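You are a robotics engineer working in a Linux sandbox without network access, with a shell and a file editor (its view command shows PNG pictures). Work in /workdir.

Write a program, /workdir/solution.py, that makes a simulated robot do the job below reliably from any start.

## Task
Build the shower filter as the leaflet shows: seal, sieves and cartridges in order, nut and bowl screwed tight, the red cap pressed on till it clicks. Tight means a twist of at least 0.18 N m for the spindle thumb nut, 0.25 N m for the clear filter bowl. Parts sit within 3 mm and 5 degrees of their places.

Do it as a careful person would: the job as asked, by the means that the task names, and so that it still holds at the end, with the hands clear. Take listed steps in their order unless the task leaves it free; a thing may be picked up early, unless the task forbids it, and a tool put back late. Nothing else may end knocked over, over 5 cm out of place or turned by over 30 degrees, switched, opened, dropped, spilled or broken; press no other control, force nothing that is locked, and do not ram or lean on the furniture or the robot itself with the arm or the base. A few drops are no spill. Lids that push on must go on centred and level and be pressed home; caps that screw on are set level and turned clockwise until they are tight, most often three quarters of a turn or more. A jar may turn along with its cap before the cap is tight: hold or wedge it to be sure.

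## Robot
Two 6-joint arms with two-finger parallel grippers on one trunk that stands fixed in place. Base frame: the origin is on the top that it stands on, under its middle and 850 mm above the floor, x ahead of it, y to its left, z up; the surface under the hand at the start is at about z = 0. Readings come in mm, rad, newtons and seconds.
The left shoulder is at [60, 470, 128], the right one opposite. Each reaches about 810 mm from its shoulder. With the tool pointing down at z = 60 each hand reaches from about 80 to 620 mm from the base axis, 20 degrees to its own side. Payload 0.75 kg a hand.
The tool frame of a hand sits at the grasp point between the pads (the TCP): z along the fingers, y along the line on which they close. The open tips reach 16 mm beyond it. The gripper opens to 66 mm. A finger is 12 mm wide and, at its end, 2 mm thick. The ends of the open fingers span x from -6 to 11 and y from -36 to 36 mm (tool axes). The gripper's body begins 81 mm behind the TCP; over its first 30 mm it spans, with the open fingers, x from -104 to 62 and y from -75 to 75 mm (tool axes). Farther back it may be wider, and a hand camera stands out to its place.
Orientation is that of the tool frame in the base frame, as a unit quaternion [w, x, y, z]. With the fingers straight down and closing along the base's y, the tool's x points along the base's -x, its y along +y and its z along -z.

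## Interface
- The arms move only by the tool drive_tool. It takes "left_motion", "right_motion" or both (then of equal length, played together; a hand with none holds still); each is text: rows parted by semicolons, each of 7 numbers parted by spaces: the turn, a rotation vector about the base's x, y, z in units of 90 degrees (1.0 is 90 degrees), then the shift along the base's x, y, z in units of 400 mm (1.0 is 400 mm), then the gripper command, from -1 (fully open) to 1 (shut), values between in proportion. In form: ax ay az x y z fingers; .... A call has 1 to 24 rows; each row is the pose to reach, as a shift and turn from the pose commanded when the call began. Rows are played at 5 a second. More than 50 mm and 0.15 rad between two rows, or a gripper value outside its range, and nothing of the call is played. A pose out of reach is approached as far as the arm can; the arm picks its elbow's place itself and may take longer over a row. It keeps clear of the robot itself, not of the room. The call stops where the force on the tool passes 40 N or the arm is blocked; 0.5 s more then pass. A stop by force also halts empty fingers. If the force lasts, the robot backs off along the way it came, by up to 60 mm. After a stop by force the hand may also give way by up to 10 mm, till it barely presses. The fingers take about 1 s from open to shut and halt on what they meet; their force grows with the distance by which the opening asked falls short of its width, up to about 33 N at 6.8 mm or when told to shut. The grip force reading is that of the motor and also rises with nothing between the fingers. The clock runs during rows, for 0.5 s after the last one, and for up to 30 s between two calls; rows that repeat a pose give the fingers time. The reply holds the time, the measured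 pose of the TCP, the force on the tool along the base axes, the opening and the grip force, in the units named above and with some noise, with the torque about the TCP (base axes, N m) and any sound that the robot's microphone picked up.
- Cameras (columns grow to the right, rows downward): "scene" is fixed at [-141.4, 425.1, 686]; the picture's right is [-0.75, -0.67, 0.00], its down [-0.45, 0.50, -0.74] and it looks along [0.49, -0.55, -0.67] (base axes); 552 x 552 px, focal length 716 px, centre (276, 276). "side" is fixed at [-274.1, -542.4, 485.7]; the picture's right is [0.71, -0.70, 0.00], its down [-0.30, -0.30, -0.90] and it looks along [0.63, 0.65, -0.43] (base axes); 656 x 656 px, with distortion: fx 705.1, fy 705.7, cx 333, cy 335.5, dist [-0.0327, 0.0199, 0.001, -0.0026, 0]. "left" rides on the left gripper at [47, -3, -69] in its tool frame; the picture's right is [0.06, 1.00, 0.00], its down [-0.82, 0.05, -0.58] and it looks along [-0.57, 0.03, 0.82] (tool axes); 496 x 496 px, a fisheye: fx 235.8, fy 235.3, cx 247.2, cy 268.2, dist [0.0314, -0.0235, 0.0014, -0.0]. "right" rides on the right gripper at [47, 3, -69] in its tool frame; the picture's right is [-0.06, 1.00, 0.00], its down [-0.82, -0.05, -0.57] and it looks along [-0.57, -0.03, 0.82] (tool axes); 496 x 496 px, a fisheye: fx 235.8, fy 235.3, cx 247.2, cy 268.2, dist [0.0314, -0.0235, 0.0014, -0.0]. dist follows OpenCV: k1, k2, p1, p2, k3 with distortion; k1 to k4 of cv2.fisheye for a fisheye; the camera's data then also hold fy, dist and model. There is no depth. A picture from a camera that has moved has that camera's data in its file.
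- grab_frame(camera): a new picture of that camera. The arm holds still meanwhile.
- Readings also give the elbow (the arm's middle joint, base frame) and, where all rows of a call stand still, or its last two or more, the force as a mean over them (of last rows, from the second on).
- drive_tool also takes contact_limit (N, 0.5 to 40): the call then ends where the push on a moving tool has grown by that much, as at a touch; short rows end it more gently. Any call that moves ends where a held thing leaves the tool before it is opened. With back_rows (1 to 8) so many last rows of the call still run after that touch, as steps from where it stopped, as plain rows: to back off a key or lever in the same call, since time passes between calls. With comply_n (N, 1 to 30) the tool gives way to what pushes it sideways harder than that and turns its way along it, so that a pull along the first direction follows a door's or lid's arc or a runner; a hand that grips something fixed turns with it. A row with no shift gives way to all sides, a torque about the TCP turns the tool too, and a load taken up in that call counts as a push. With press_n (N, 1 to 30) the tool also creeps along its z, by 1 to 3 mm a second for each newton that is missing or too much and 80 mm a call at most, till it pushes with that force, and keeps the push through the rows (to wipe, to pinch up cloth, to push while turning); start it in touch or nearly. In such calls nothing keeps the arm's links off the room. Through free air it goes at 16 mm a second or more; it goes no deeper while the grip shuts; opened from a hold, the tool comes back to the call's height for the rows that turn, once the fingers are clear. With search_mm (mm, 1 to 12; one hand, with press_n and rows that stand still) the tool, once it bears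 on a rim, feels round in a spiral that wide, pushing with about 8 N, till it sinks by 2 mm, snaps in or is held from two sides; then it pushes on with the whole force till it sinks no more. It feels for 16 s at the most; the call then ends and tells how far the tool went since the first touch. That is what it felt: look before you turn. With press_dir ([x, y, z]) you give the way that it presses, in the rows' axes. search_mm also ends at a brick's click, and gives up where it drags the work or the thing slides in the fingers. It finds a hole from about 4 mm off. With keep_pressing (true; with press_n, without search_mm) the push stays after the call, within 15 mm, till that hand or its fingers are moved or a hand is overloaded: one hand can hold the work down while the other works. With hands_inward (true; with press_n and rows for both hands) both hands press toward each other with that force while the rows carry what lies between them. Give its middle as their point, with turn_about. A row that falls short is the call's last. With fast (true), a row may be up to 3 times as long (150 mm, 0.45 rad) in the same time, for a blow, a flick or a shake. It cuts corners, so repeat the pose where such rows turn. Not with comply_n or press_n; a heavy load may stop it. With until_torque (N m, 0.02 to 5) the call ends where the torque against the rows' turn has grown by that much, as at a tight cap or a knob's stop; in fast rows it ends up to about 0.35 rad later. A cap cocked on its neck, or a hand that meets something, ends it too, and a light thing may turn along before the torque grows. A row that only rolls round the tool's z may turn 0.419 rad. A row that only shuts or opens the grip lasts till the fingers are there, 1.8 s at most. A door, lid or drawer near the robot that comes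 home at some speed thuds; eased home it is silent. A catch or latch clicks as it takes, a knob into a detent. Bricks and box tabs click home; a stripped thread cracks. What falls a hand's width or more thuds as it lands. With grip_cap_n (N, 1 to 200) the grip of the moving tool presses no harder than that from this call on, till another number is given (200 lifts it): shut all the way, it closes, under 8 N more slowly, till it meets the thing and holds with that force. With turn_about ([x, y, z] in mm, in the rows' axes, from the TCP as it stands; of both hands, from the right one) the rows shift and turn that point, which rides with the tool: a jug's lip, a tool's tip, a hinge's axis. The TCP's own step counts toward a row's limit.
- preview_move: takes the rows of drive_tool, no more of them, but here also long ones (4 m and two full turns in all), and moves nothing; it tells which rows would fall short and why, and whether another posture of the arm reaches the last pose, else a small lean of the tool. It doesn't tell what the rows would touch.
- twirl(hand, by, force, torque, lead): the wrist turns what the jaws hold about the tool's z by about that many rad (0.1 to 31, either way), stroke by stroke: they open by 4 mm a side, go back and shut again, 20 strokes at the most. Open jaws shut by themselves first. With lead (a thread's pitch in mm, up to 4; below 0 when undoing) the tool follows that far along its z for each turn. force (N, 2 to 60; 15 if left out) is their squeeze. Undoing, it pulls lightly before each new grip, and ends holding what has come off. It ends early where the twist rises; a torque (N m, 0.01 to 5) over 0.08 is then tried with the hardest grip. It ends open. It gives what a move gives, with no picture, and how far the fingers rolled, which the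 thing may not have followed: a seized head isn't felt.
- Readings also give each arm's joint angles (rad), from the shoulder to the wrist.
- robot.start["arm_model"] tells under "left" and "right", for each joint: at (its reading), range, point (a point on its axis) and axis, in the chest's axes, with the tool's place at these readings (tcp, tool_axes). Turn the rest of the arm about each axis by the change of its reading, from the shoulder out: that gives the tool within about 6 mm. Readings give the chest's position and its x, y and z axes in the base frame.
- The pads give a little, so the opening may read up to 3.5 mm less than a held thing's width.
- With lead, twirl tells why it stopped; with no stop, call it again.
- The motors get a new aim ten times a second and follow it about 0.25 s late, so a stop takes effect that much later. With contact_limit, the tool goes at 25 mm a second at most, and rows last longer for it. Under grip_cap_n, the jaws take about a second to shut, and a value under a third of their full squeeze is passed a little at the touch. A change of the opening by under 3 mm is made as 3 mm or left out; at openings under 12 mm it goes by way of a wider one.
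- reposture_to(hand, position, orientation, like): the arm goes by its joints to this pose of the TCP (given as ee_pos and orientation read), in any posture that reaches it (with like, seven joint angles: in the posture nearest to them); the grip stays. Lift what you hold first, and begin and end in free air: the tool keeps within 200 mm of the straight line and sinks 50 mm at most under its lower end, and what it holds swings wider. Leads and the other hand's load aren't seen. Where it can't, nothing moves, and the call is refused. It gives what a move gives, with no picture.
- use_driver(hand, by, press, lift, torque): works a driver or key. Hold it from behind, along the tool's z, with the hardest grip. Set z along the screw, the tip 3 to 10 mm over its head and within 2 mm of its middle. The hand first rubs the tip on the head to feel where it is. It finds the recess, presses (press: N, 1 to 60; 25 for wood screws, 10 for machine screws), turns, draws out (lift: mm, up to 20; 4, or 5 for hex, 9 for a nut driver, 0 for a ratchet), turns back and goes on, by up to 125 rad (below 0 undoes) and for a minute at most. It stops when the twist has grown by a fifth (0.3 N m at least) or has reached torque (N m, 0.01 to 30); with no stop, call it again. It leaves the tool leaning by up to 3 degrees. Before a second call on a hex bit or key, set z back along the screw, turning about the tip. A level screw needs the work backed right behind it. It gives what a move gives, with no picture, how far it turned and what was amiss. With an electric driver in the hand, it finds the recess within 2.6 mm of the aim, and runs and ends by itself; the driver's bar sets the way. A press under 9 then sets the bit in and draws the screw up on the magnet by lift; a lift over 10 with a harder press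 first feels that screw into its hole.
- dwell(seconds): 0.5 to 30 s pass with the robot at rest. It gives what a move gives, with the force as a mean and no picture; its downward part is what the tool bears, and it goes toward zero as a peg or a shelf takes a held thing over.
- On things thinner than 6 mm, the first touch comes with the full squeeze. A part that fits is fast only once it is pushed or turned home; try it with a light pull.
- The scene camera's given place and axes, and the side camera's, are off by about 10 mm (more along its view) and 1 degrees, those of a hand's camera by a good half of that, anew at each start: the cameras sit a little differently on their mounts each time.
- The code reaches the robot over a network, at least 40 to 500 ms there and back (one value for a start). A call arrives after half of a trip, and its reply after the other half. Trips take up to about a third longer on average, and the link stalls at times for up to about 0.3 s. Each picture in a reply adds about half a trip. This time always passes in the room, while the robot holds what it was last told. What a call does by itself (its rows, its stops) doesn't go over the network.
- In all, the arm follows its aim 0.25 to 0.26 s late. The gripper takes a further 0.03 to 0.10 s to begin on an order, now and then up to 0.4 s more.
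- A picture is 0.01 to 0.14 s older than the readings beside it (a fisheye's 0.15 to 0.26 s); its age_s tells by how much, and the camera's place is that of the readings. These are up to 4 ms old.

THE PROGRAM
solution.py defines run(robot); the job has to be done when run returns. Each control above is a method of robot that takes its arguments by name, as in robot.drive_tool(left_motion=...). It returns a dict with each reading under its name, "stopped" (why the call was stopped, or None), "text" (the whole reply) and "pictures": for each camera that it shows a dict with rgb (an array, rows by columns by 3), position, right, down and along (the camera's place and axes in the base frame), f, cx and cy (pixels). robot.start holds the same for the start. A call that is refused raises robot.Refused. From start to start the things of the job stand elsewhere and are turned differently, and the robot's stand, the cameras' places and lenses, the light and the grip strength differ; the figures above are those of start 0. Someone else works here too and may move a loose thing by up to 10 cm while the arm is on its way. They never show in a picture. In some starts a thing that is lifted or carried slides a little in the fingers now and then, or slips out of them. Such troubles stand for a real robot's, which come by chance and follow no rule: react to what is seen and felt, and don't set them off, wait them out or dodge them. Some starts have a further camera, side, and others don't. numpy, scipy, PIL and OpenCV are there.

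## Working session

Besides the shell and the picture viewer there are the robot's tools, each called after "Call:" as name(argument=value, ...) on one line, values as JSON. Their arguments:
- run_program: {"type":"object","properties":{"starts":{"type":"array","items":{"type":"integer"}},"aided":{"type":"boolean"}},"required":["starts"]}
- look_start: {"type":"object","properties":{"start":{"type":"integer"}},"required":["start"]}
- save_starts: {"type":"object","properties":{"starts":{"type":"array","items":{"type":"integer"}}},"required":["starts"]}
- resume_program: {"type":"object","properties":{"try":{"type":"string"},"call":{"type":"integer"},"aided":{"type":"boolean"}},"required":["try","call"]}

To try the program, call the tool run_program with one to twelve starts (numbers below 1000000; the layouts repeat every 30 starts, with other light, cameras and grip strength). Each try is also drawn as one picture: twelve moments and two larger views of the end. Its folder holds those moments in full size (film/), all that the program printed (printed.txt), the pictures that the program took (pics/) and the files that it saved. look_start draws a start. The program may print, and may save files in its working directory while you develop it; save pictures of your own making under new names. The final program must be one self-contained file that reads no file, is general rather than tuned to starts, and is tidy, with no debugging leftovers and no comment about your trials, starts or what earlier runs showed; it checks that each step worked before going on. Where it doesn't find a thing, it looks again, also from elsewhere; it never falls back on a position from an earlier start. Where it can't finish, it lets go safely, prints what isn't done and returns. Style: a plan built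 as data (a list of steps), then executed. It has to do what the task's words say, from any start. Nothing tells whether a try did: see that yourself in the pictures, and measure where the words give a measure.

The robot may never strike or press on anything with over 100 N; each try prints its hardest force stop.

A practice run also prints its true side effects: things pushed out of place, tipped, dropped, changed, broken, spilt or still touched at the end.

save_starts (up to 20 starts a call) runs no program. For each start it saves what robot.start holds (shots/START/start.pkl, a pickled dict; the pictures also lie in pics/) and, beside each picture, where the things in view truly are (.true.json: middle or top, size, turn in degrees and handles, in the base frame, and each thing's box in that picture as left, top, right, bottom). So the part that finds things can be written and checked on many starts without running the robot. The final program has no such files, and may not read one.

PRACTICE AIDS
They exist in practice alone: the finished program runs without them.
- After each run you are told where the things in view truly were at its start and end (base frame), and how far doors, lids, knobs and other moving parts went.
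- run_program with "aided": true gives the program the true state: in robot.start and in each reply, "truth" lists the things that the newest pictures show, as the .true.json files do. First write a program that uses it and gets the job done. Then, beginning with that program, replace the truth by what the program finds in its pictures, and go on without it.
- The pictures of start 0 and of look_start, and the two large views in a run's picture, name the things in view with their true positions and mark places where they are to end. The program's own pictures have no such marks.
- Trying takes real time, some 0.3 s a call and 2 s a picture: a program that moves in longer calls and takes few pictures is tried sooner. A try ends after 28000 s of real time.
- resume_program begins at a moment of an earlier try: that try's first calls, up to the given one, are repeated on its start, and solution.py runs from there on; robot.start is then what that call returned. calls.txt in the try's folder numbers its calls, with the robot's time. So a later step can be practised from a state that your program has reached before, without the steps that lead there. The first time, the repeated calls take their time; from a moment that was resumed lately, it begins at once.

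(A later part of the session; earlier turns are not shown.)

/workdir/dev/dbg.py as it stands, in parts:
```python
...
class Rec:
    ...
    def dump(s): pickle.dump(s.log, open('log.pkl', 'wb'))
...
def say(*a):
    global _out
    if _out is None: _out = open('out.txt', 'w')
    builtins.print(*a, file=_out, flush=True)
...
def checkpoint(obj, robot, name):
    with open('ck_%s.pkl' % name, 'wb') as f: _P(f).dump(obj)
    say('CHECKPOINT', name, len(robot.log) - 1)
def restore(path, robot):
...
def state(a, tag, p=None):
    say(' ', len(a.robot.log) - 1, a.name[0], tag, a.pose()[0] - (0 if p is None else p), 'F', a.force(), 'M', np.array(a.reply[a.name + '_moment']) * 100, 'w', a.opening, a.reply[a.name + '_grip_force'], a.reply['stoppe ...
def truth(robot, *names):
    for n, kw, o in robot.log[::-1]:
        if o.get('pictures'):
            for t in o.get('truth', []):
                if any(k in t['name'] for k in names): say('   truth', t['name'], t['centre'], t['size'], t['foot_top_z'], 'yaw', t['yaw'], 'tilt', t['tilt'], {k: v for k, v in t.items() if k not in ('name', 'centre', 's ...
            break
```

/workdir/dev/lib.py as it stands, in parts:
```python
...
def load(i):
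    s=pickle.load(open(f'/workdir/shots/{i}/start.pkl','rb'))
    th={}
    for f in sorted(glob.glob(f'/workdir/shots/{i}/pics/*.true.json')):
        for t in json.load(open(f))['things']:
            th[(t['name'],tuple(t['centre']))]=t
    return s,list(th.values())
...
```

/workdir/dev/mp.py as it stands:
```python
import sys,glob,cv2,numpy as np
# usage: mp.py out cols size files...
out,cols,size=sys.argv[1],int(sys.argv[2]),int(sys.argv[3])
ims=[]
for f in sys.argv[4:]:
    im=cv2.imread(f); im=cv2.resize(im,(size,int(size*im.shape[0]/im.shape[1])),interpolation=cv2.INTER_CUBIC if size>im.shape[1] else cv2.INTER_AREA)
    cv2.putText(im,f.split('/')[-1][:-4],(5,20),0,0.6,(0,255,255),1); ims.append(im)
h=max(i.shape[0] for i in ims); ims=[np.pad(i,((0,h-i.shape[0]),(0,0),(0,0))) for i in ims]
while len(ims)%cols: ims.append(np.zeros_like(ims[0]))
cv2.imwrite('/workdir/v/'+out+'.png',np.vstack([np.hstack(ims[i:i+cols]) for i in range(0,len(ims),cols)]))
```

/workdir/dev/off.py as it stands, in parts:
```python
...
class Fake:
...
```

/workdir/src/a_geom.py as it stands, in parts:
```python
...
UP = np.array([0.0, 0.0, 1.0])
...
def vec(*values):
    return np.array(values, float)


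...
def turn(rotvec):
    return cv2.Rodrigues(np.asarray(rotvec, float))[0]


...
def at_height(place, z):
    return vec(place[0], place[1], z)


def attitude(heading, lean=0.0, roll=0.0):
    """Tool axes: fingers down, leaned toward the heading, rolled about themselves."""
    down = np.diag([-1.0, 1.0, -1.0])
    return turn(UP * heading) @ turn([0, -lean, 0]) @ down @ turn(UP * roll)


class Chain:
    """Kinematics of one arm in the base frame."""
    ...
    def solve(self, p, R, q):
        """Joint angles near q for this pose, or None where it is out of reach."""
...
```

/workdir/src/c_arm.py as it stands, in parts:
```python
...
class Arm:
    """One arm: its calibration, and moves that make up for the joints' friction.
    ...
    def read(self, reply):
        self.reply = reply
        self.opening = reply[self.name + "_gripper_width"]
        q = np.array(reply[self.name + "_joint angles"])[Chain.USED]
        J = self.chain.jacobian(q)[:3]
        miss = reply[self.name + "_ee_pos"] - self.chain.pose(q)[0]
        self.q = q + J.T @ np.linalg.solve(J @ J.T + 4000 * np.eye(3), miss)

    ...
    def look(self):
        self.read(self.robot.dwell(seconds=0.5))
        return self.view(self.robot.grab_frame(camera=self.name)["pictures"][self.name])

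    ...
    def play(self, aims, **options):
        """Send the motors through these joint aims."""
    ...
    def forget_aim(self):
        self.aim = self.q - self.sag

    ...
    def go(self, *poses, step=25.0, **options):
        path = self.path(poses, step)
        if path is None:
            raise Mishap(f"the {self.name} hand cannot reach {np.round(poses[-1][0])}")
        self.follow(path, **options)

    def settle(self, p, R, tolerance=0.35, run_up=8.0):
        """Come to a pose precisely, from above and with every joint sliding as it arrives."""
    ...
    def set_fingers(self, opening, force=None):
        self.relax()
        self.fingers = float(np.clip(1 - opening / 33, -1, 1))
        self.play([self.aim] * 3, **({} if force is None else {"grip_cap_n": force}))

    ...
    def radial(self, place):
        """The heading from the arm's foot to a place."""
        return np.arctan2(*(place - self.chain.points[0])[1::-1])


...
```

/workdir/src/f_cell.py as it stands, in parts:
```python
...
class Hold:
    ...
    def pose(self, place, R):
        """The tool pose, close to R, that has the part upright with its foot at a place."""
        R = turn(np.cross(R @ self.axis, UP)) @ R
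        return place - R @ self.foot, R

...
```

Call:
resume_program(try="018_start3", call=524, aided=true)

```text
start 3: the program ran to its end; ended at 1177 s after 45 calls; force stops 0; side effects: sf head is still touched; picture: runs/020_start3/film.png
truly, at the start (base frame, mm): filter head middle [279.0, -63.0, 71.0], turned -94.0 degrees; seal ring middle [266.0, -301.0, 14.0], turned -90.0 degrees; sieve disc middle [337.0, 190.0, 8.0], turned -90.0 degrees; sieve disc middle [337.0, 130.0, 8.0], turned -90.0 degrees; white floss cartridge middle [265.0, 99.0, 15.0], turned -90.0 degrees; black carbon cartridge middle [265.0, 221.0, 15.0], turned -90.0 degrees; orange bead cartridge middle [265.0, 160.0, 15.0], turned -90.0 degrees; spindle thumb nut middle [261.0, -211.0, 11.0], turned -90.0 degrees; clear filter bowl middle [333.0, -216.0, 69.0], turned -90.0 degrees; red vent cap middle [341.0, -301.0, 12.0], turned -90.0 degrees; cartridge tray middle [300.0, 160.0, 6.0], turned -90.0 degrees; shower filter leaflet middle [550.0, -50.0, 133.0], turned -90.0 degrees; filter parts tray middle [301.0, -256.0, 6.0], turned -90.0 degrees
truly, at the end (base frame, mm): filter head middle [277.0, -62.0, 71.0], turned -94.0 degrees; seal ring middle [277.0, -61.0, 33.0], turned -42.0 degrees; sieve disc middle [277.0, -62.0, 122.0], turned -114.0 degrees; sieve disc middle [277.0, -61.0, 48.0], turned -90.0 degrees; white floss cartridge middle [277.0, -61.0, 63.0], turned -43.0 degrees; black carbon cartridge middle [277.0, -61.0, 85.0], turned -55.0 degrees; orange bead cartridge middle [277.0, -61.0, 107.0], turned -107.0 degrees; spindle thumb nut middle [277.0, -62.0, 138.0], turned -22.0 degrees; clear filter bowl middle [333.0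, -216.0, 69.0], turned -90.0 degrees; red vent cap middle [340.0, -301.0, 12.0], turned -90.0 degrees; cartridge tray middle [293.0, 160.0, 6.0], turned -92.0 degrees; filter parts tray middle [300.0, -256.0, 6.0], turned -90.0 degrees; shower filter leaflet middle [550.0, -50.0, 133.0], turned -90.0 degrees
```

```bash
cd /workdir && cat runs/020*/out.txt | cut -c1-400; ls runs/020*/pics | grep png | tr '\n' ' '
```

```text
  2 l above [ 2.8 37.2 43.5] F [ 0.9 -0.6  1.1] M [ -8.   4. -14.] w 38.9 0.0 
  10 l at port [-1.   2.7 -2.7] F [-2.1  3.7  2.1] M [-4.  7. -6.] w 38.9 0.2 
  14 l holding [-0.8  2.1 -2.7] F [-0.6  2.8  0.1] M [-4. 15. -8.] w 22.0 28.0 
   truth filter head [277.0, -60.0, 71.0] [100.0, 62.0, 142.0] [0.0, 142.0] yaw -93.0 tilt 0 
   truth spindle thumb nut [277.0, -60.0, 140.0] [27.0, 27.0, 14.0] [133.0, 147.0] yaw -73.0 tilt 0 
   head [281.5 -61.9   0.9] moved [-1.2 -1.4  0.9] 0.52
  29 r at nut [ 0.5 -0.1  0.6] F [1.2 1.3 2.1] M [-17.   7.   3.] w 41.4 0.0 
   truth filter head [277.0, -61.0, 71.0] [100.0, 62.0, 142.0] [0.0, 142.0] yaw -93.0 tilt 0 
   truth spindle thumb nut [277.0, -61.0, 140.0] [27.0, 27.0, 14.0] [133.0, 147.0] yaw -73.0 tilt 0 
CHECKPOINT atnut 33
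  34 r twirl [-0.7  0.3  1.4] F [ 0.2  0.1 -0.6] M [-10.  10.   0.] w 61.6 0.1 
t: 1109.8
left_ee_pos: [283.5, -9.7, 21.7]
left_orientation: [0.309, 0.656, 0.6, -0.336]
left_contact_force: [0.2, -1.4, -0.3]
left_mean force: [0.26, 0.3, -0.17]
left_moment: [0.06, -0.02, 0.01]
left_gripper_width: 21.6
left_grip_force: 28.2
left_joint angles: [0.93, 0.504, 0.0, 1.909, 1.691, 0.576, -2.196]
left_elbow: [178.1, 312.0, 361.9]
right_ee_pos: [278.1, -65.9, 153.8]
right_orientation: [-0.02, -0.113, 0.993, -0.017]
right_contact_force: [0.2, 0.1, -0.6]
right_mean force: [0.28, 0.07, 0.51]
right_moment: [-0.1, 0.1, 0.0]
right_gripper_width: 61.6
right_grip_force: 0.1
right_joint angl
   truth filter head [277.0, -61.0, 71.0] [100.0, 62.0, 142.0] [0.0, 142.0] yaw -94.0 tilt 0 
   truth spindle thumb nut [277.0, -61.0, 140.0] [27.0, 27.0, 14.0] [133.0, 147.0] yaw 118.0 tilt 0 
  37 r twirl [ 1.2 -0.7  1.3] F [-0.5  0.7  0. ] M [ 9. -3.  3.] w 38.9 0.0 
[]
   truth filter head [277.0, -61.0, 71.0] [100.0, 62.0, 142.0] [0.0, 142.0] yaw -94.0 tilt 0 
   truth spindle thumb nut [277.0, -61.0, 139.0] [27.0, 27.0, 14.0] [132.0, 146.0] yaw -52.0 tilt 0 
  40 r twirl [ 0.8 -0.5  1.5] F [-1.5 -2.9 -2. ] M [10. -6. -1.] w 41.0 0.1 
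[]
   truth filter head [277.0, -61.0, 71.0] [100.0, 62.0, 142.0] [0.0, 142.0] yaw -94.0 tilt 0 
   truth spindle thumb nut [277.0, -61.0, 139.0] [27.0, 27.0, 14.0] [132.0, 146.0] yaw 138.0 tilt 0 
  43 r twirl [0.3 1.1 1.9] F [-0.5 -3.6 -2.5] M [ 8. -5. -1.] w 40.7 0.1 
[]
   truth filter head [277.0, -62.0, 71.0] [100.0, 62.0, 142.0] [0.0, 143.0] yaw -94.0 tilt 0 
   truth spindle thumb nut [277.0, -62.0, 138.0] [27.0, 27.0, 14.0] [131.0, 145.0] yaw -22.0 tilt 0 
584_left.png 588_left.png 596_left.png 600_left.png 602_right.png 604_left.png 607_right.png 616_right.png 618_left.png 621_left.png 624_left.png 628_left.png 631_left.png 
```

```bash
cd /workdir && python3 dev/mp.py a 3 520 runs/020_start3/pics/{588_left,600_left,602_right,616_right,618_left}.png $(ls runs/020_start3/film/* | tail -3 | head -1); python3 - <<'E'
import pickle
L=pickle.load(open('/workdir/runs/020_start3/log.pkl','rb'))
for n,kw,o in L:
    if n=='twirl': print({k:v for k,v in o.items() if not k.startswith(('left','right','chest','text','truth'))}); print(o['text'][-500:].split('chest axes')[-1][60:])
E
```

```text
{'stopped': None, 't': 1109.8, 'fingers rolled': 3.002, 'strokes': 3, 'pictures': {}}
s rolled: 3.002
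strokes: 3
{'stopped': None, 't': 1130.3, 'fingers rolled': 3.002, 'strokes': 3, 'pictures': {}}
s rolled: 3.002
strokes: 3
{'stopped': None, 't': 1156.0, 'fingers rolled': 3.002, 'strokes': 3, 'pictures': {}}
s rolled: 3.002
strokes: 3
{'stopped': None, 't': 1175.0, 'fingers rolled': 3.002, 'strokes': 2, 'pictures': {}}
s rolled: 3.002
strokes: 2
```

View /workdir/v/a.png

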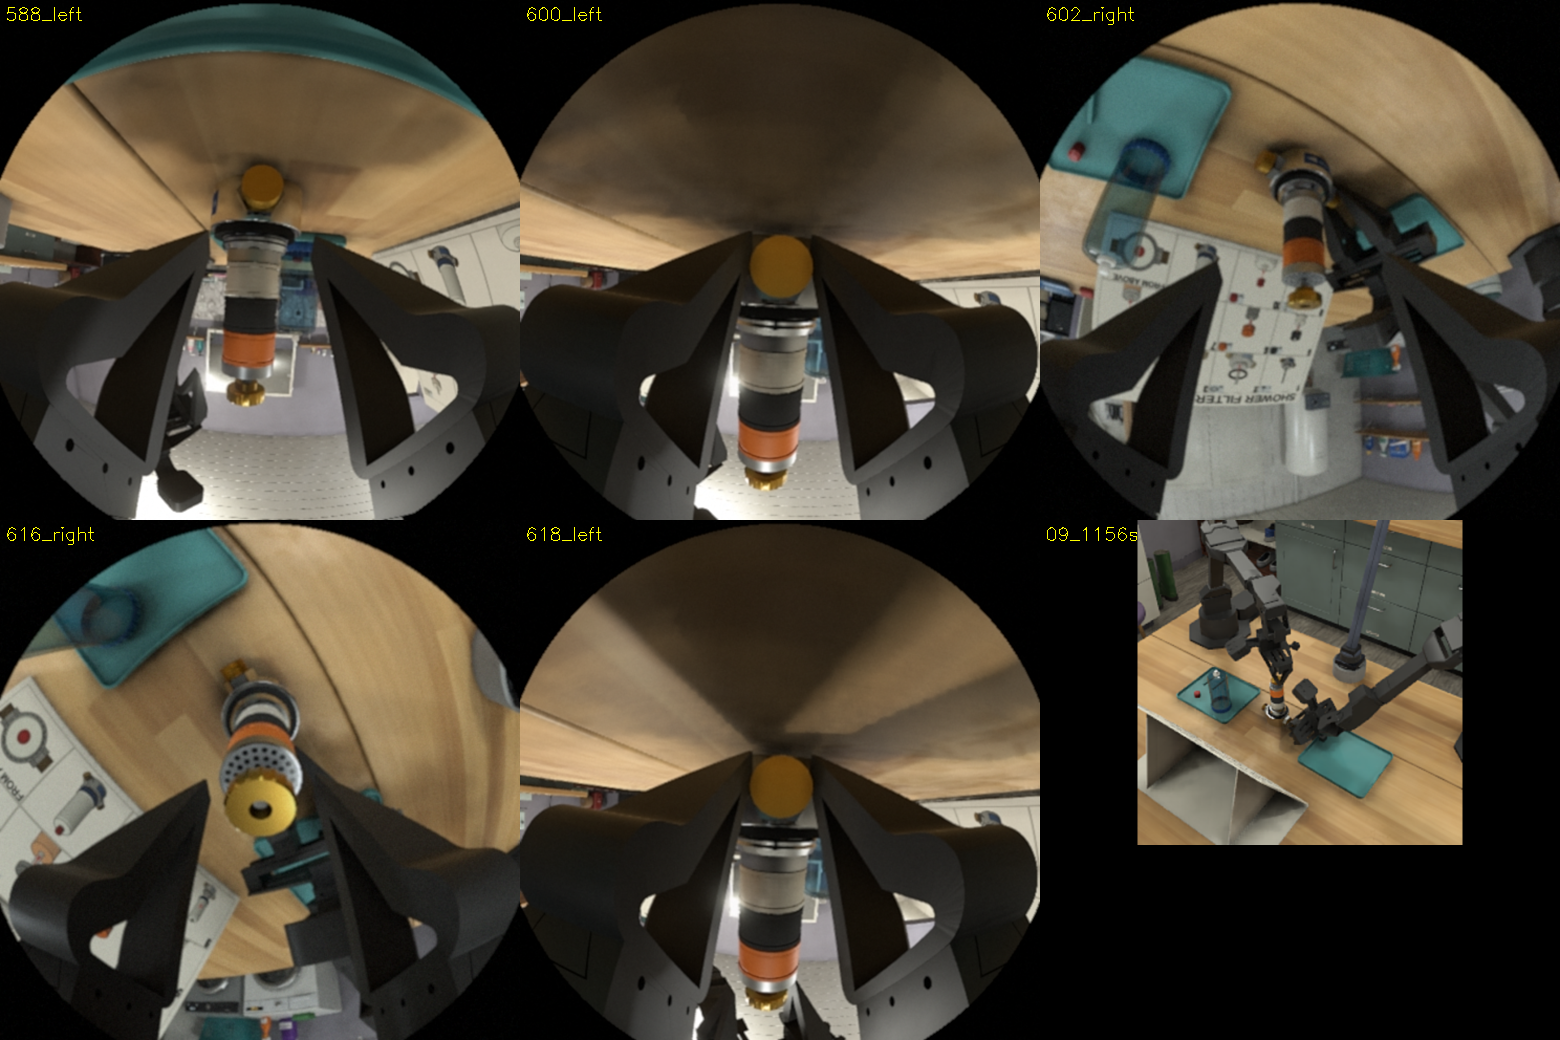

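```bash
cd /workdir && cat > dev/e14.py <<'E'
def extra(o): return {k: v for k, v in o.items() if not k.startswith(('left', 'right', 'chest', 'text', 'truth', 'pictures'))}
def run(robot):
    robot = Rec(robot)
    try:
        j = restore('/workdir/runs/020_start3/ck_atnut.pkl', robot); L, Rr, s = j.left, j.right, j.scene
        R = attitude(Rr.radial(s.head)); z = 133
        for k in range(6):
            p = at_height(s.head, z + 21)
            if k:
                Rr.fingers = 1 - 42 / 33; Rr.go((Rr.pose()[0] + UP * 12, Rr.pose()[1]), (p + UP * 14, R)); Rr.settle(p + UP * 12, R, 0.6); Rr.go((p, R), step=3); state(Rr, 'at nut', p)
            o = robot.twirl(hand='right', by=10.0, force=15, torque=0.3, lead=1.25); Rr.read(o); Rr.forget_aim(); state(Rr, 'twirl', p); say(extra(o), Rr.q)
            L.look(); truth(robot, 'head', 'nut'); state(L, 'left')
            z = max(z - o['fingers rolled'] / 6.283 * 1.25, 126)
            if o['fingers rolled'] < 9.5: break
        Rr.fingers = 1 - 50 / 33; Rr.go((Rr.pose()[0] + UP * 40, Rr.pose()[1])); Rr.look()
        checkpoint(j, robot, 'tight')
    finally:
        robot.dump()
E
./mk dev/e14.py; head -3 runs/020_start3/calls.txt; tail -2 runs/020_start3/calls.txt
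```

```text
1 3.3 s drive_tool
2 5.8 s drive_tool
3 7.3 s dwell
568 1176.4 s dwell
569 1176.9 s grab_frame
```

Call:
resume_program(try="020_start3", call=557, aided=true)

```text
start 3: the program crashed; ended at 1156 s after 3 calls; force stops 0; side effects: sf head is still touched; picture: runs/021_start3/film.png
truly, at the start (base frame, mm): filter head middle [279.0, -63.0, 71.0], turned -94.0 degrees; seal ring middle [266.0, -301.0, 14.0], turned -90.0 degrees; sieve disc middle [337.0, 190.0, 8.0], turned -90.0 degrees; sieve disc middle [337.0, 130.0, 8.0], turned -90.0 degrees; white floss cartridge middle [265.0, 99.0, 15.0], turned -90.0 degrees; black carbon cartridge middle [265.0, 221.0, 15.0], turned -90.0 degrees; orange bead cartridge middle [265.0, 160.0, 15.0], turned -90.0 degrees; spindle thumb nut middle [261.0, -211.0, 11.0], turned -90.0 degrees; clear filter bowl middle [333.0, -216.0, 69.0], turned -90.0 degrees; red vent cap middle [341.0, -301.0, 12.0], turned -90.0 degrees; cartridge tray middle [300.0, 160.0, 6.0], turned -90.0 degrees; shower filter leaflet middle [550.0, -50.0, 133.0], turned -90.0 degrees; filter parts tray middle [301.0, -256.0, 6.0], turned -90.0 degrees
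truly, at the end (base frame, mm): filter head middle [277.0, -61.0, 71.0], turned -94.0 degrees; seal ring middle [277.0, -61.0, 33.0], turned -41.0 degrees; sieve disc middle [277.0, -62.0, 122.0], turned -113.0 degrees; sieve disc middle [277.0, -60.0, 48.0], turned -89.0 degrees; white floss cartridge middle [277.0, -60.0, 63.0], turned -43.0 degrees; black carbon cartridge middle [277.0, -60.0, 85.0], turned -55.0 degrees; orange bead cartridge middle [278.0, -61.0, 107.0], turned -107.0 degrees; spindle thumb nut middle [277.0, -61.0, 139.0], turned -23.0 degrees; clear filter bowl middle [333.0, -216.0, 69.0], turned -90.0 degrees; red vent cap middle [340.0, -301.0, 12.0], turned -90.0 degrees; cartridge tray middle [293.0, 160.0, 6.0], turned -92.0 degrees; filter parts tray middle [300.0, -256.0, 6.0], turned -90.0 degrees; shower filter leaflet middle [550.0, -50.0, 133.0], turned -90.0 degrees
Traceback (most recent call last):
  File "solution.py", line 1212, in run
    Rr.fingers = 1 - 50 / 33; Rr.go((Rr.pose()[0] + UP * 40, Rr.pose()[1])); Rr.look()
                              ~~~~~^^^^^^^^^^^^^^^^^^^^^^^^^^^^^^^^^^^^^^^^
  File "solution.py", line 479, in go
    raise Mishap(f"the {self.name} hand cannot reach {np.round(poses[-1][0])}")
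<run_path>.Mishap: the right hand cannot reach [284. -61. 203.]
```

```bash
cd /workdir && cat runs/021*/out.txt | cut -c1-300; tail -1 runs/021*/calls.txt
```

```text
  1 r twirl [2.6 1.3 9.4] F [ 0.4  0.1 -0.4] M [ 5. -5. -1.] w 0.0 0.0 the grip shut on nothing
{'stopped': 'the grip shut on nothing', 't': 1153.2, 'fingers rolled': 5.76, 'strokes': 3} [ 1.1  0.4  1.2 -0.   1.6  3. ]
   truth filter head [277.0, -61.0, 71.0] [100.0, 62.0, 142.0] [0.0, 142.0] yaw -94.0 tilt 0 
   truth spindle thumb nut [277.0, -61.0, 139.0] [27.0, 27.0, 14.0] [132.0, 146.0] yaw -23.0 tilt 0 
  3 l left [285.5 -10.1  20.4] F [-0.4  0.2 -0.3] M [ 4. -2. -2.] w 21.2 27.5 
560 1155.2 s grab_frame
```

```bash
cd /workdir && cat > dev/e14.py <<'E'
E6 = np.eye(6)[5]
def run(robot):
    robot = Rec(robot)
    try:
        j = restore('/workdir/runs/020_start3/ck_atnut.pkl', robot); L, a, s = j.left, j.right, j.scene
        R = attitude(a.radial(s.head), 0, -1.4); p = at_height(s.head, 145)
        a.go((p + UP * 30, R)); a.settle(p + UP * 14, R, 0.6); a.go((p, R), step=3); state(a, 'at nut', p); say(a.q)
        for k in range(20):
            a.set_fingers(0, 10); state(a, 'shut', p); q0 = a.q[5]
            try: a.play([a.aim + E6 * 2.8], until_torque=0.12); stop = False
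            except Mishap: stop = True
            state(a, 'rolled %.2f' % (a.q[5] - q0), p)
            if k % 4 == 0 or stop: L.look(); truth(robot, 'head', 'nut')
            if stop: break
            a.set_fingers(38); a.play([a.aim - E6 * (a.q[5] - q0)]); state(a, 'back', p)
        checkpoint(j, robot, 'snug')
        a.set_fingers(0, 200); state(a, 'hard', p); q0 = a.q[5]
        for k in range(25):
            a.play([a.aim + E6 * 0.02] * 3); state(a, 'creep %.3f' % (a.q[5] - q0), p)
            if k % 3 == 0: L.look(); truth(robot, 'head', 'nut'); state(L, 'left')
            if a.reply['right_moment'][2] > 0.36: break
        a.set_fingers(44); a.go((a.pose()[0] + UP * 40, a.pose()[1])); a.look(); L.look(); truth(robot, 'head', 'nut', 'sieve')
        checkpoint(j, robot, 'tight')
    finally:
        robot.dump()
E
./mk dev/e14.py
```

```text
(no output)
```

Call:
resume_program(try="020_start3", call=557, aided=true)

```text
start 3: the program ran to its end; ended at 1207 s after 69 calls; force stops 0; side effects: sf head is still touched; picture: runs/022_start3/film.png
truly, at the start (base frame, mm): filter head middle [279.0, -63.0, 71.0], turned -94.0 degrees; seal ring middle [266.0, -301.0, 14.0], turned -90.0 degrees; sieve disc middle [337.0, 190.0, 8.0], turned -90.0 degrees; sieve disc middle [337.0, 130.0, 8.0], turned -90.0 degrees; white floss cartridge middle [265.0, 99.0, 15.0], turned -90.0 degrees; black carbon cartridge middle [265.0, 221.0, 15.0], turned -90.0 degrees; orange bead cartridge middle [265.0, 160.0, 15.0], turned -90.0 degrees; spindle thumb nut middle [261.0, -211.0, 11.0], turned -90.0 degrees; clear filter bowl middle [333.0, -216.0, 69.0], turned -90.0 degrees; red vent cap middle [341.0, -301.0, 12.0],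 turned -90.0 degrees; cartridge tray middle [300.0, 160.0, 6.0], turned -90.0 degrees; shower filter leaflet middle [550.0, -50.0, 133.0], turned -90.0 degrees; filter parts tray middle [301.0, -256.0, 6.0], turned -90.0 degrees
truly, at the end (base frame, mm): filter head middle [277.0, -65.0, 72.0], turned -94.0 degrees; seal ring middle [276.0, -63.0, 34.0], turned -42.0 degrees; sieve disc middle [278.0, -67.0, 123.0], turned 148.0 degrees; sieve disc middle [277.0, -64.0, 49.0], turned -99.0 degrees; white floss cartridge middle [277.0, -65.0, 64.0], turned -54.0 degrees; black carbon cartridge middle [278.0, -66.0, 86.0], turned -89.0 degrees; orange bead cartridge middle [278.0, -66.0, 108.0], turned 163.0 degrees; spindle thumb nut middle [278.0, -67.0, 140.0], turned -22.0 degrees; clear filter bowl middle [333.0, -216.0, 69.0], turned -90.0 degrees; red vent cap middle [340.0, -301.0, 12.0], turned -90.0 degrees; cartridge tray middle [293.0, 160.0, 6.0], turned -92.0 degrees; filter parts tray middle [300.0, -256.0, 6.0], turned -90.0 degrees; shower filter leaflet middle [550.0, -50.0, 133.0], turned -90.0 degrees
```

```bash
cd /workdir && cat runs/022*/out.txt | grep -v " shut \[" | sed 's/\[[0-9.]*, [0-9.]*, [0-9.]*\] \[/[/' | cut -c1-170; tail -1 runs/022*/calls.txt
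```

```text
  4 r at nut [0.2 1.  1.9] F [1.  1.9 2.8] M [-12.   3.  -1.] w 41.4 0.0 
[ 1.1  0.4  1.3 -0.   1.5 -1.5]
  7 r rolled 2.79 [ 0.3 -1.4  1.3] F [ 0.  -2.  -0.4] M [ 15. -12.   5.] w 24.5 8.1 
   truth filter head [276.0, -62.0, 71.0] [0.0, 143.0] yaw -94.0 tilt 1 
   truth spindle thumb nut [276.0, -62.0, 140.0] [133.0, 147.0] yaw 139.0 tilt 1 
  12 r back [-0.7 -3.7 -1.2] F [2.3 4.5 2.1] M [-7.  5. -4.] w 37.4 0.0 
  15 r rolled 2.77 [-5.1 -4.3 -0.8] F [ 0.1 -1.8 -1.2] M [10. -4. -5.] w 23.0 9.2 stopped in row 20 (right hand): the torque grew by the amount asked; the commanded pose 
   truth filter head [277.0, -64.0, 72.0] [-1.0, 145.0] yaw -94.0 tilt 2 
   truth spindle thumb nut [277.0, -67.0, 140.0] [133.0, 148.0] yaw 7.0 tilt 2 
CHECKPOINT snug 17
  19 r hard [-5.2 -4.1 -0.8] F [-0.4  1.  -0.3] M [ 5.  1. -1.] w 22.7 27.2 
  20 r creep 0.009 [-5.2 -4.  -0.8] F [0.  0.7 0.6] M [ 6. -7.  6.] w 22.7 27.6 
   truth filter head [277.0, -64.0, 72.0] [-1.0, 145.0] yaw -94.0 tilt 2 
   truth spindle thumb nut [276.0, -66.0, 140.0] [133.0, 148.0] yaw 7.0 tilt 2 
  22 l left [286.  -10.4  21. ] F [ 0.3 -0.1  1.2] M [ 0. -2. -5.] w 20.5 28.0 
  23 r creep 0.027 [-5.3 -3.9 -0.8] F [-0.5 -0.3 -0.4] M [17. -4.  7.] w 22.7 27.6 
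  24 r creep 0.048 [-5.4 -3.6 -0.8] F [2.4 3.8 3.2] M [-16.  17.   4.] w 22.7 27.5 
  25 r creep 0.067 [-5.4 -3.5 -0.9] F [1.7 5.4 2.6] M [-4.  1.  6.] w 22.7 27.6 
   truth filter head [277.0, -64.0, 72.0] [-1.0, 145.0] yaw -94.0 tilt 2 
   truth spindle thumb nut [276.0, -66.0, 140.0] [133.0, 148.0] yaw 3.0 tilt 2 
  27 l left [286.  -10.5  20.9] F [ 0.2 -0.6  0. ] M [ 4. -5. -6.] w 20.5 27.9 
  28 r creep 0.089 [-5.6 -3.6 -0.8] F [1.1 3.2 1.9] M [ 6. -4. 12.] w 22.7 27.5 
  29 r creep 0.107 [-5.7 -3.5 -0.8] F [0.3 1.3 0.2] M [ 8. -3. 10.] w 22.7 27.7 
  30 r creep 0.130 [-5.8 -3.4 -0.8] F [-0.2  0.8 -1. ] M [ 7.  2. 10.] w 22.7 27.2 
   truth filter head [276.0, -64.0, 72.0] [-1.0, 145.0] yaw -94.0 tilt 2 
   truth spindle thumb nut [276.0, -67.0, 140.0] [133.0, 148.0] yaw -1.0 tilt 2 
  32 l left [285.8 -10.4  20.6] F [ 0.6 -1.1 -1.1] M [ 5. -3. -1.] w 19.8 28.1 
  33 r creep 0.151 [-6.1 -3.7 -1. ] F [-0.9 -1.5 -0.8] M [42. -5. 10.] w 22.7 27.6 
  34 r creep 0.168 [-5.9 -3.2 -1.2] F [1.6 4.3 5.6] M [-12.  18.   9.] w 22.7 27.5 
  35 r creep 0.189 [-5.8 -2.8 -1.3] F [-0.8  0.3  0. ] M [22.  6.  7.] w 22.7 27.4 
   truth filter head [276.0, -64.0, 72.0] [-1.0, 145.0] yaw -94.0 tilt 2 
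   truth spindle thumb nut [275.0, -66.0, 140.0] [133.0, 148.0] yaw -4.0 tilt 2 
  37 l left [285.6 -10.5  20.3] F [ 0.3 -1.2  0.5] M [ 7. -4. -4.] w 19.4 27.0 
  38 r creep 0.205 [-5.9 -2.9 -1.3] F [1.9 4.5 1.7] M [ 5. -1.  7.] w 22.7 26.9 
  39 r creep 0.231 [-6.  -2.9 -1.2] F [-1.   1.1  0. ] M [35.  6.  6.] w 22.7 27.1 
  40 r creep 0.247 [-6.  -2.9 -1.2] F [0.3 2.1 0.5] M [17. -4.  9.] w 22.7 27.0 
   truth filter head [276.0, -65.0, 72.0] [-1.0, 145.0] yaw -94.0 tilt 2 
   truth spindle thumb nut [275.0, -67.0, 140.0] [133.0, 148.0] yaw -8.0 tilt 2 
  42 l left [285.5 -10.6  20.4] F [ 0.7 -1.  -0.1] M [ 1. -1. -4.] w 19.4 27.9 
  43 r creep 0.264 [-6.2 -3.2 -1.1] F [-3.1 -1.6 -0.7] M [41. -1.  6.] w 22.7 27.1 
  44 r creep 0.294 [-6.6 -2.9 -0.9] F [-1.4  1.7  1.1] M [22. 19.  8.] w 22.7 27.1 
  45 r creep 0.308 [-6.6 -2.8 -0.9] F [-0.3  0.2 -0.1] M [18. -1.  5.] w 22.7 27.0 
   truth filter head [276.0, -65.0, 72.0] [-1.0, 145.0] yaw -94.0 tilt 2 
   truth spindle thumb nut [274.0, -67.0, 140.0] [133.0, 148.0] yaw -11.0 tilt 2 
  47 l left [285.5 -10.7  20.4] F [-0.2 -2.2 -0.5] M [ 0. -1.  0.] w 19.4 28.1 
  48 r creep 0.325 [-6.5 -2.7 -0.9] F [-0.8 -0.8 -0.7] M [13. -1.  9.] w 22.7 27.6 
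  49 r creep 0.353 [-6.5 -2.5 -0.9] F [-0.9 -1.1  0.5] M [35.  5.  9.] w 22.7 27.8 
  50 r creep 0.369 [-6.6 -2.6 -0.8] F [-2.1 -2.4 -0.2] M [49.  2. 10.] w 22.7 26.8 
   truth filter head [275.0, -65.0, 72.0] [-1.0, 145.0] yaw -94.0 tilt 2 
   truth spindle thumb nut [274.0, -67.0, 140.0] [133.0, 148.0] yaw -15.0 tilt 2 
  52 l left [285.4 -10.8  20.4] F [ 0.3 -2.5  0.4] M [ 3.  2. -2.] w 19.4 27.9 
  53 r creep 0.384 [-6.5 -2.4 -0.9] F [1.1 4.1 3.6] M [-2. 20.  7.] w 22.7 27.2 
  54 r creep 0.414 [-6.8 -2.4 -0.9] F [1.5 4.7 3.2] M [ 4. 23.  7.] w 22.7 27.1 
  55 r creep 0.426 [-6.8 -2.4 -0.8] F [ 0.7  1.8 -0.7] M [24. -5. 10.] w 22.7 27.3 
   truth filter head [275.0, -65.0, 72.0] [-1.0, 145.0] yaw -95.0 tilt 2 
   truth spindle thumb nut [274.0, -67.0, 140.0] [133.0, 148.0] yaw -18.0 tilt 2 
  57 l left [285.4 -10.8  20.4] F [ 1.2 -1.4  0.5] M [ 8. -2. -5.] w 19.4 27.9 
  58 r creep 0.451 [-6.7 -2.6 -0.7] F [-1.8 -1.6 -0.8] M [49. -2. 11.] w 22.7 27.7 
  59 r creep 0.468 [-6.8 -2.5 -0.8] F [0.  1.4 0.3] M [21. 25.  6.] w 22.7 27.4 
  60 r creep 0.493 [-6.7 -2.3 -0.8] F [1.2 3.7 1.9] M [-8. 22.  9.] w 22.7 27.4 
   truth filter head [275.0, -65.0, 72.0] [-1.0, 145.0] yaw -95.0 tilt 2 
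   truth spindle thumb nut [274.0, -67.0, 140.0] [133.0, 148.0] yaw -22.0 tilt 2 
  62 l left [285.  -11.   20.4] F [ 0.3 -1.5 -0.4] M [ 3.  2. -6.] w 19.4 28.0 
   truth filter head [277.0, -65.0, 72.0] [-1.0, 145.0] yaw -94.0 tilt 2 
   truth sieve disc [278.0, -67.0, 123.0] [118.0, 128.0] yaw 148.0 tilt 2 
   truth sieve disc [277.0, -64.0, 49.0] [44.0, 54.0] yaw -99.0 tilt 2 
   truth spindle thumb nut [278.0, -67.0, 140.0] [133.0, 148.0] yaw -22.0 tilt 2 
CHECKPOINT tight 69
626 1206.2 s grab_frame
```

```bash
cd /workdir && cat > dev/track.py <<'E'
exec(open('/workdir/dev/off.py').read())
def track(d,hand,L=None):
    "list of (call, commanded joint rows, measured q, reply)"
    L=L or pickle.load(open(d+'/log.pkl','rb')); st=L[0][2]; ch=Chain(st,hand)
    ch.limits=ch.limits+[-1,1]
    q=np.array(st[hand+'_joint angles'])[Chain.USED]; p,R=ch.pose(q-vec(0,13,-13,0,18,0)/1000); out=[]
    st['pictures']={c:dict(v,rgb=None) for c,v in st['pictures'].items()}
    a=Arm(Fake(st),hand)
    for i,(n,kw,o) in enumerate(L[1:],1):
        if hand+'_ee_pos' not in o: continue
        a.read(o); rows=[]
        if n=='drive_tool' and hand+'_motion' in kw:
            for r in kw[hand+'_motion'].split(';'):
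                r=np.array(r.split(),float); P,RR=p+r[3:6]*400,turn(r[:3]*np.pi/2)@R
                q=ch.solve(P,RR,q); rows.append(q)
            p,R=P,RR
            if o['stopped']: q=a.q.copy(); p,R=ch.pose(q)
        out.append((i,np.array(rows),q.copy(),a.q.copy(),o,n))
    return out,ch
E
cat > /tmp/a.py <<'E'
exec(open('/workdir/dev/track.py').read())
T,ch=track('runs/018_start3','left')
np.set_printoptions(precision=1,suppress=True)
pq=None
for i,rows,c,q,o,n in T:
    if 203<i<240 and len(rows): print(i,len(rows),'cmd-c0',(c-c0)*1000 if i>204 else '','q-cmd',(q-c)*1000,'first row',(rows[0]-c)*1000,'dq',(q-pq)*1000)
    if i==204 or i<204: c0=c
    pq=q
print(c0)
E
python3 /tmp/a.py
```

```text
204 16 cmd-c0  q-cmd [-7.  -1.2 -3.4  4.3 14.  -9.6] first row [ -362.9  -241.6   604.7   734.3    73.  -1585.6] dq [ 357.5  179.6 -637.  -752.5  -32.7 1616. ]
209 9 cmd-c0 [  0.4 -15.7  46.7  17.5 -35.4  -2.6] q-cmd [ -2.8  -2.1 -10.   -2.3  24.    5. ] first row [-15.8 -47.9 -21.1 -11.5  24.9  17.3] dq [  3.6 -17.1  42.4  11.1 -26.   10. ]
210 9 cmd-c0 [ -4.  -14.5  47.9  19.6 -34.2 -11.8] q-cmd [-1.5 -6.2 -6.6 -1.4 21.1  6.3] first row [-15.9 -48.  -26.  -16.1  35.8  17. ] dq [-3.1 -2.9  4.6  3.  -1.7 -8. ]
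211 9 cmd-c0 [ -5.2 -10.4  44.4  18.6 -31.3 -13. ] q-cmd [-0.7 -6.8 -8.1 -1.6 23.5  7.4] first row [-15.9 -48.1 -25.7 -16.   35.7  16.9] dq [-0.4  3.5 -5.  -1.1  5.3 -0. ]
216 9 cmd-c0 [ -8.2 -12.6  33.   26.4  11.4 -17. ] q-cmd [-1.9 -8.6 -1.  -2.4 17.6  2.5] first row [-16.  -48.3 -26.1 -16.   35.8  16.9] dq [-4.6 -5.  -6.8  6.9 38.1 -9. ]
217 9 cmd-c0 [ -6.9 -10.8  25.9  27.2  17.2 -12.1] q-cmd [-3.3 -4.8 -7.2 -0.2 23.   0.5] first row [-15.9 -48.  -26.4 -16.   35.8  16.9] dq [ -0.1   5.6 -13.3   3.   11.2   3. ]
218 9 cmd-c0 [ -5.6 -14.7  32.2  25.   11.8 -10.1] q-cmd [ -1.5  -3.7 -10.1  -0.8  27.6   4.6] first row [-15.9 -48.  -26.4 -16.1  35.9  16.9] dq [ 3.2 -2.8  3.4 -2.7 -0.8  6. ]
219 9 cmd-c0 [ -7.4 -15.7  35.1  25.7   7.1 -14.3] q-cmd [ -3.9  -3.6 -13.8   1.2  22.1  -2.3] first row [-15.9 -48.1 -26.4 -16.1  35.9  17. ] dq [ -4.3  -0.8  -0.8   2.6 -10.2 -11. ]
220 9 cmd-c0 [ -5.  -15.9  38.8  23.6  12.7  -7.4] q-cmd [-1.  -3.9 -8.2 -3.6 19.5  8.8] first row [-16.  -48.6 -25.9 -16.   35.9  16.8] dq [ 5.4 -0.5  9.4 -6.9  3.  18. ]
225 9 cmd-c0 [ -8.3 -13.1  30.8  32.   14.2 -19.6] q-cmd [-1.8 -7.  -8.1 -3.1 25.9  5. ] first row [-16.  -48.1 -26.5 -15.9  36.   10.9] dq [ -4.9  -1.6  -8.8   9.3   7.3 -16. ]
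226 9 cmd-c0 [ -7.5 -10.1  30.8  31.4   7.7 -15.8] q-cmd [-1.  -4.7 -5.9  4.5 21.4  1.2] first row [-15.9 -48.3 -25.9 -16.1  35.7  17.1] dq [  1.6   5.2   2.1   6.9 -11.    0. ]
227 9 cmd-c0 [ -8.3 -12.2  28.6  24.   12.2 -12.2] q-cmd [ -1.8   0.3 -17.9  -2.   25.8   4.6] first row [-15.9 -47.8 -26.8 -15.8  36.   16.6] dq [ -1.7   2.9 -14.2 -13.9   8.9   7. ]
228 9 cmd-c0 [ -7.5 -17.4  40.6  30.4   7.9 -15.4] q-cmd [-2.  -2.1 -8.1 -1.3 24.9 -1.1] first row [-16.  -48.4 -26.2 -16.   36.   17. ] dq [ 0.5 -7.6 21.8  7.1 -5.3 -9. ]
229 9 cmd-c0 [ -7.2 -14.8  30.7  29.6   8.7  -9.6] q-cmd [ -3.   -5.1 -10.    1.3  24.2  -5. ] first row [-15.9 -47.7 -26.9 -16.1  36.   17. ] dq [ -0.6  -0.3 -11.8   1.8   0.3   2. ]
234 9 cmd-c0 [ -9.9 -15.   37.9  41.2   5.  -12.9] q-cmd [ -0.6  -2.7 -11.7  -5.3  26.    7.3] first row [-15.9 -48.3 -26.  -11.   35.8  16.9] dq [-1.3  0.3  4.   4.6 -1.4  9. ]
239 4 cmd-c0 [-15.4 -12.8  47.6  42.2  -5.7 -14.4] q-cmd [  4.1  -2.  -14.9  -3.3  22.7   1.9] first row [ 0.4 -0.9 -4.4 -0.5  5.3  0.8] dq [ -1.6   1.5   4.2   2.9 -12.4  -7. ]
[ 1.2  0.4  1.3  0.   0.8 -0. ]
```

```bash
cd /workdir && cat > dev/e15.py <<'E'
def run(robot):
    robot = Rec(robot)
    try:
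        a = Arm(robot, 'left'); a.go((vec(280, -55, 190), attitude(-1.17, 0.6)))
        def rows(zs, **kw): return robot.drive_tool(left_motion='; '.join('0 0 0 0 0 %.6f -1' % (z / 400) for z in zs), **kw)
        def rep(tag, outs):
            P = np.array([o['left_ee_pos'] for o in outs]); Q = np.array([o['left_joint angles'] for o in outs])[:, Chain.USED] * 1000; F = np.array([o['left_contact_force'] for o in outs])
            say(tag, 'dt %.1f' % np.diff([o['t'] for o in outs]).mean(), 'sd p', P.std(0), 'sd dp', np.diff(P, axis=0).std(0) / 1.41, 'sd q', Q.std(0), 'sd F', F.std(0)); say('    y', P[:12, 1] - P[:, 1].mean(), 'z', P[:12, 2] - 190)
        rep('still1', [rows([0]) for _ in range(16)])
        rep('still6', [rows([0] * 6) for _ in range(16)])
        rep('dwell', [robot.dwell(seconds=1) for _ in range(16)])
        for tag, down, kw in (('down 4x3', [-3, -6, -9, -12], {}), ('down 4x3+6', [-3, -6, -9, -12] + [-12] * 6, {}), ('down 24x.5', -np.arange(1, 25) * .5, {}), ('down 1x12', [-12], {}),
                              ('down limit', [-3, -6, -9, -12], dict(contact_limit=30))):
            outs = []
            for _ in range(14): rows([6, 12]); outs.append(rows(down, **kw))
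            rep(tag, outs)
    finally:
        robot.dump()
E
./mk dev/e15.py
```

```text
(no output)
```

Call:
run_program(starts=[3], aided=true)

```text
start 3: the program ran to its end; ended at 380 s after 189 calls; force stops 0; side effects: none; picture: runs/023_start3/film.png
truly, at the start (base frame, mm): filter head middle [279.0, -63.0, 71.0], turned -94.0 degrees; seal ring middle [266.0, -301.0, 14.0], turned -90.0 degrees; sieve disc middle [337.0, 190.0, 8.0], turned -90.0 degrees; sieve disc middle [337.0, 130.0, 8.0], turned -90.0 degrees; white floss cartridge middle [265.0, 99.0, 15.0], turned -90.0 degrees; black carbon cartridge middle [265.0, 221.0, 15.0], turned -90.0 degrees; orange bead cartridge middle [265.0, 160.0, 15.0], turned -90.0 degrees; spindle thumb nut middle [261.0, -211.0, 11.0], turned -90.0 degrees; clear filter bowl middle [333.0, -216.0, 69.0], turned -90.0 degrees; red vent cap middle [341.0, -301.0, 12.0], turned -90.0 degrees; cartridge tray middle [300.0, 160.0, 6.0], turned -90.0 degrees; shower filter leaflet middle [550.0, -50.0, 133.0], turned -90.0 degrees; filter parts tray middle [301.0, -256.0, 6.0], turned -90.0 degrees
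truly, at the end (base frame, mm): filter head middle [279.0, -63.0, 71.0], turned -94.0 degrees; seal ring middle [266.0, -301.0, 14.0], turned -90.0 degrees; sieve disc middle [337.0, 190.0, 8.0], turned -90.0 degrees; sieve disc middle [337.0, 130.0, 8.0], turned -90.0 degrees; white floss cartridge middle [265.0, 99.0, 15.0], turned -90.0 degrees; black carbon cartridge middle [265.0, 221.0, 15.0], turned -90.0 degrees; orange bead cartridge middle [265.0, 160.0, 15.0], turned -90.0 degrees; spindle thumb nut middle [261.0, -211.0, 11.0], turned -90.0 degrees; clear filter bowl middle [333.0, -216.0, 69.0], turned -90.0 degrees; red vent cap middle [341.0, -301.0, 12.0], turned -90.0 degrees; shower filter leaflet middle [550.0, -50.0, 133.0], turned -90.0 degrees; filter parts tray middle [301.0, -256.0, 6.0], turned -90.0 degrees; cartridge tray middle [300.0, 160.0, 6.0], turned -90.0 degrees
```

```bash
cd /workdir && cat runs/023*/out.txt
```

```text
still1 dt 1.2 sd p [0.1 0.5 0.4] sd dp [0.1 0.1 0.1] sd q [0.9 1.7 1.1 0.  0.7 0. ] sd F [0.6 0.8 0.5]
    y [ 1.2  1.   0.6  0.4  0.3  0.1  0.1 -0.  -0.1 -0.2 -0.3 -0.4] z [-4.7 -4.6 -4.8 -4.8 -4.8 -4.9 -4.8 -4.9 -5.  -5.1 -5.2 -5.3]
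still6 dt 2.2 sd p [0.1 0.1 0.8] sd dp [0.  0.1 0.1] sd q [0.3 1.2 0.  0.7 0.8 0.7] sd F [0.5 0.4 0.5]
    y [ 0.2  0.1  0.   0.  -0.1 -0.1 -0.1  0.   0.1  0.1 -0.1 -0.1] z [-6.1 -6.2 -6.4 -6.6 -6.6 -6.8 -7.  -7.5 -7.7 -7.9 -7.9 -8. ]
dwell dt 2.0 sd p [0.1 0.  0.3] sd dp [0. 0. 0.] sd q [0. 1. 0. 0. 0. 0.] sd F [0.6 0.5 0.5]
    y [0. 0. 0. 0. 0. 0. 0. 0. 0. 0. 0. 0.] z [-8.7 -8.8 -8.9 -9.  -9.1 -9.1 -9.3 -9.4 -9.4 -9.5 -9.5 -9.6]
down 4x3 dt 3.2 sd p [0.4 0.3 0.8] sd dp [0.2 0.3 0.7] sd q [0.7 0.  2.7 0.9 1.4 0.9] sd F [0.5 0.5 0.6]
    y [-0.6 -0.1  0.   0.2  0.2 -0.1 -0.1  0.3 -0.4  0.2  0.3  0.2] z [-6.  -6.7 -7.4 -7.7 -7.7 -7.5 -7.5 -9.4 -7.4 -8.5 -8.4 -8.5]
down 4x3+6 dt 4.4 sd p [0.3 0.6 1.5] sd dp [0.2 0.6 1.4] sd q [0.8 0.  3.5 0.  1.8 0.3] sd F [0.7 0.6 0.6]
    y [-0.3  0.2  0.9  0.8 -0.8 -1.  -0.3 -0.2 -0.2  0.3  0.8 -0.9] z [ -8.3  -9.2  -9.7 -10.5  -6.9  -5.6  -7.6  -7.8  -8.   -8.7 -10.   -5.9]
down 24x.5 dt 7.2 sd p [0.2 0.3 0.8] sd dp [0.2 0.4 0.9] sd q [0.7 0.5 2.8 1.  1.7 0.8] sd F [0.6 1.2 0.5]
    y [ 0.2 -0.3  0.3 -0.2  0.1 -0.2 -0.6  0.1 -0.2  0.3  0.3 -0.6] z [-8.  -7.5 -9.2 -8.2 -9.3 -6.9 -7.2 -8.  -7.1 -8.8 -8.5 -7.2]
down 1x12 dt 2.6 sd p [0.3 0.6 1.7] sd dp [0.3 0.6 1.6] sd q [0.7 0.  4.6 0.7 2.1 1.1] sd F [0.4 0.8 0.5]
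    y [ 0.3  0.3  0.2 -0.1 -0.4 -0.5 -0.1 -0.   0.7  0.9  0.1 -1.7] z [ -8.   -8.3  -9.5  -7.6  -6.4  -6.9  -8.7  -8.7 -10.6  -9.9  -7.8  -3.5]
down limit dt 3.2 sd p [0.2 0.4 1.2] sd dp [0.2 0.5 1.4] sd q [0.8 0.  3.5 0.8 2.  0.9] sd F [0.6 0.5 0.4]
    y [ 0.2 -0.1 -0.3  0.5 -0.5  0.2 -0.6 -0.6  0.3 -0.8  0.4  0.1] z [-7.3 -6.7 -6.5 -9.5 -6.9 -9.1 -6.9 -6.1 -8.7 -6.2 -8.8 -7.7]
```

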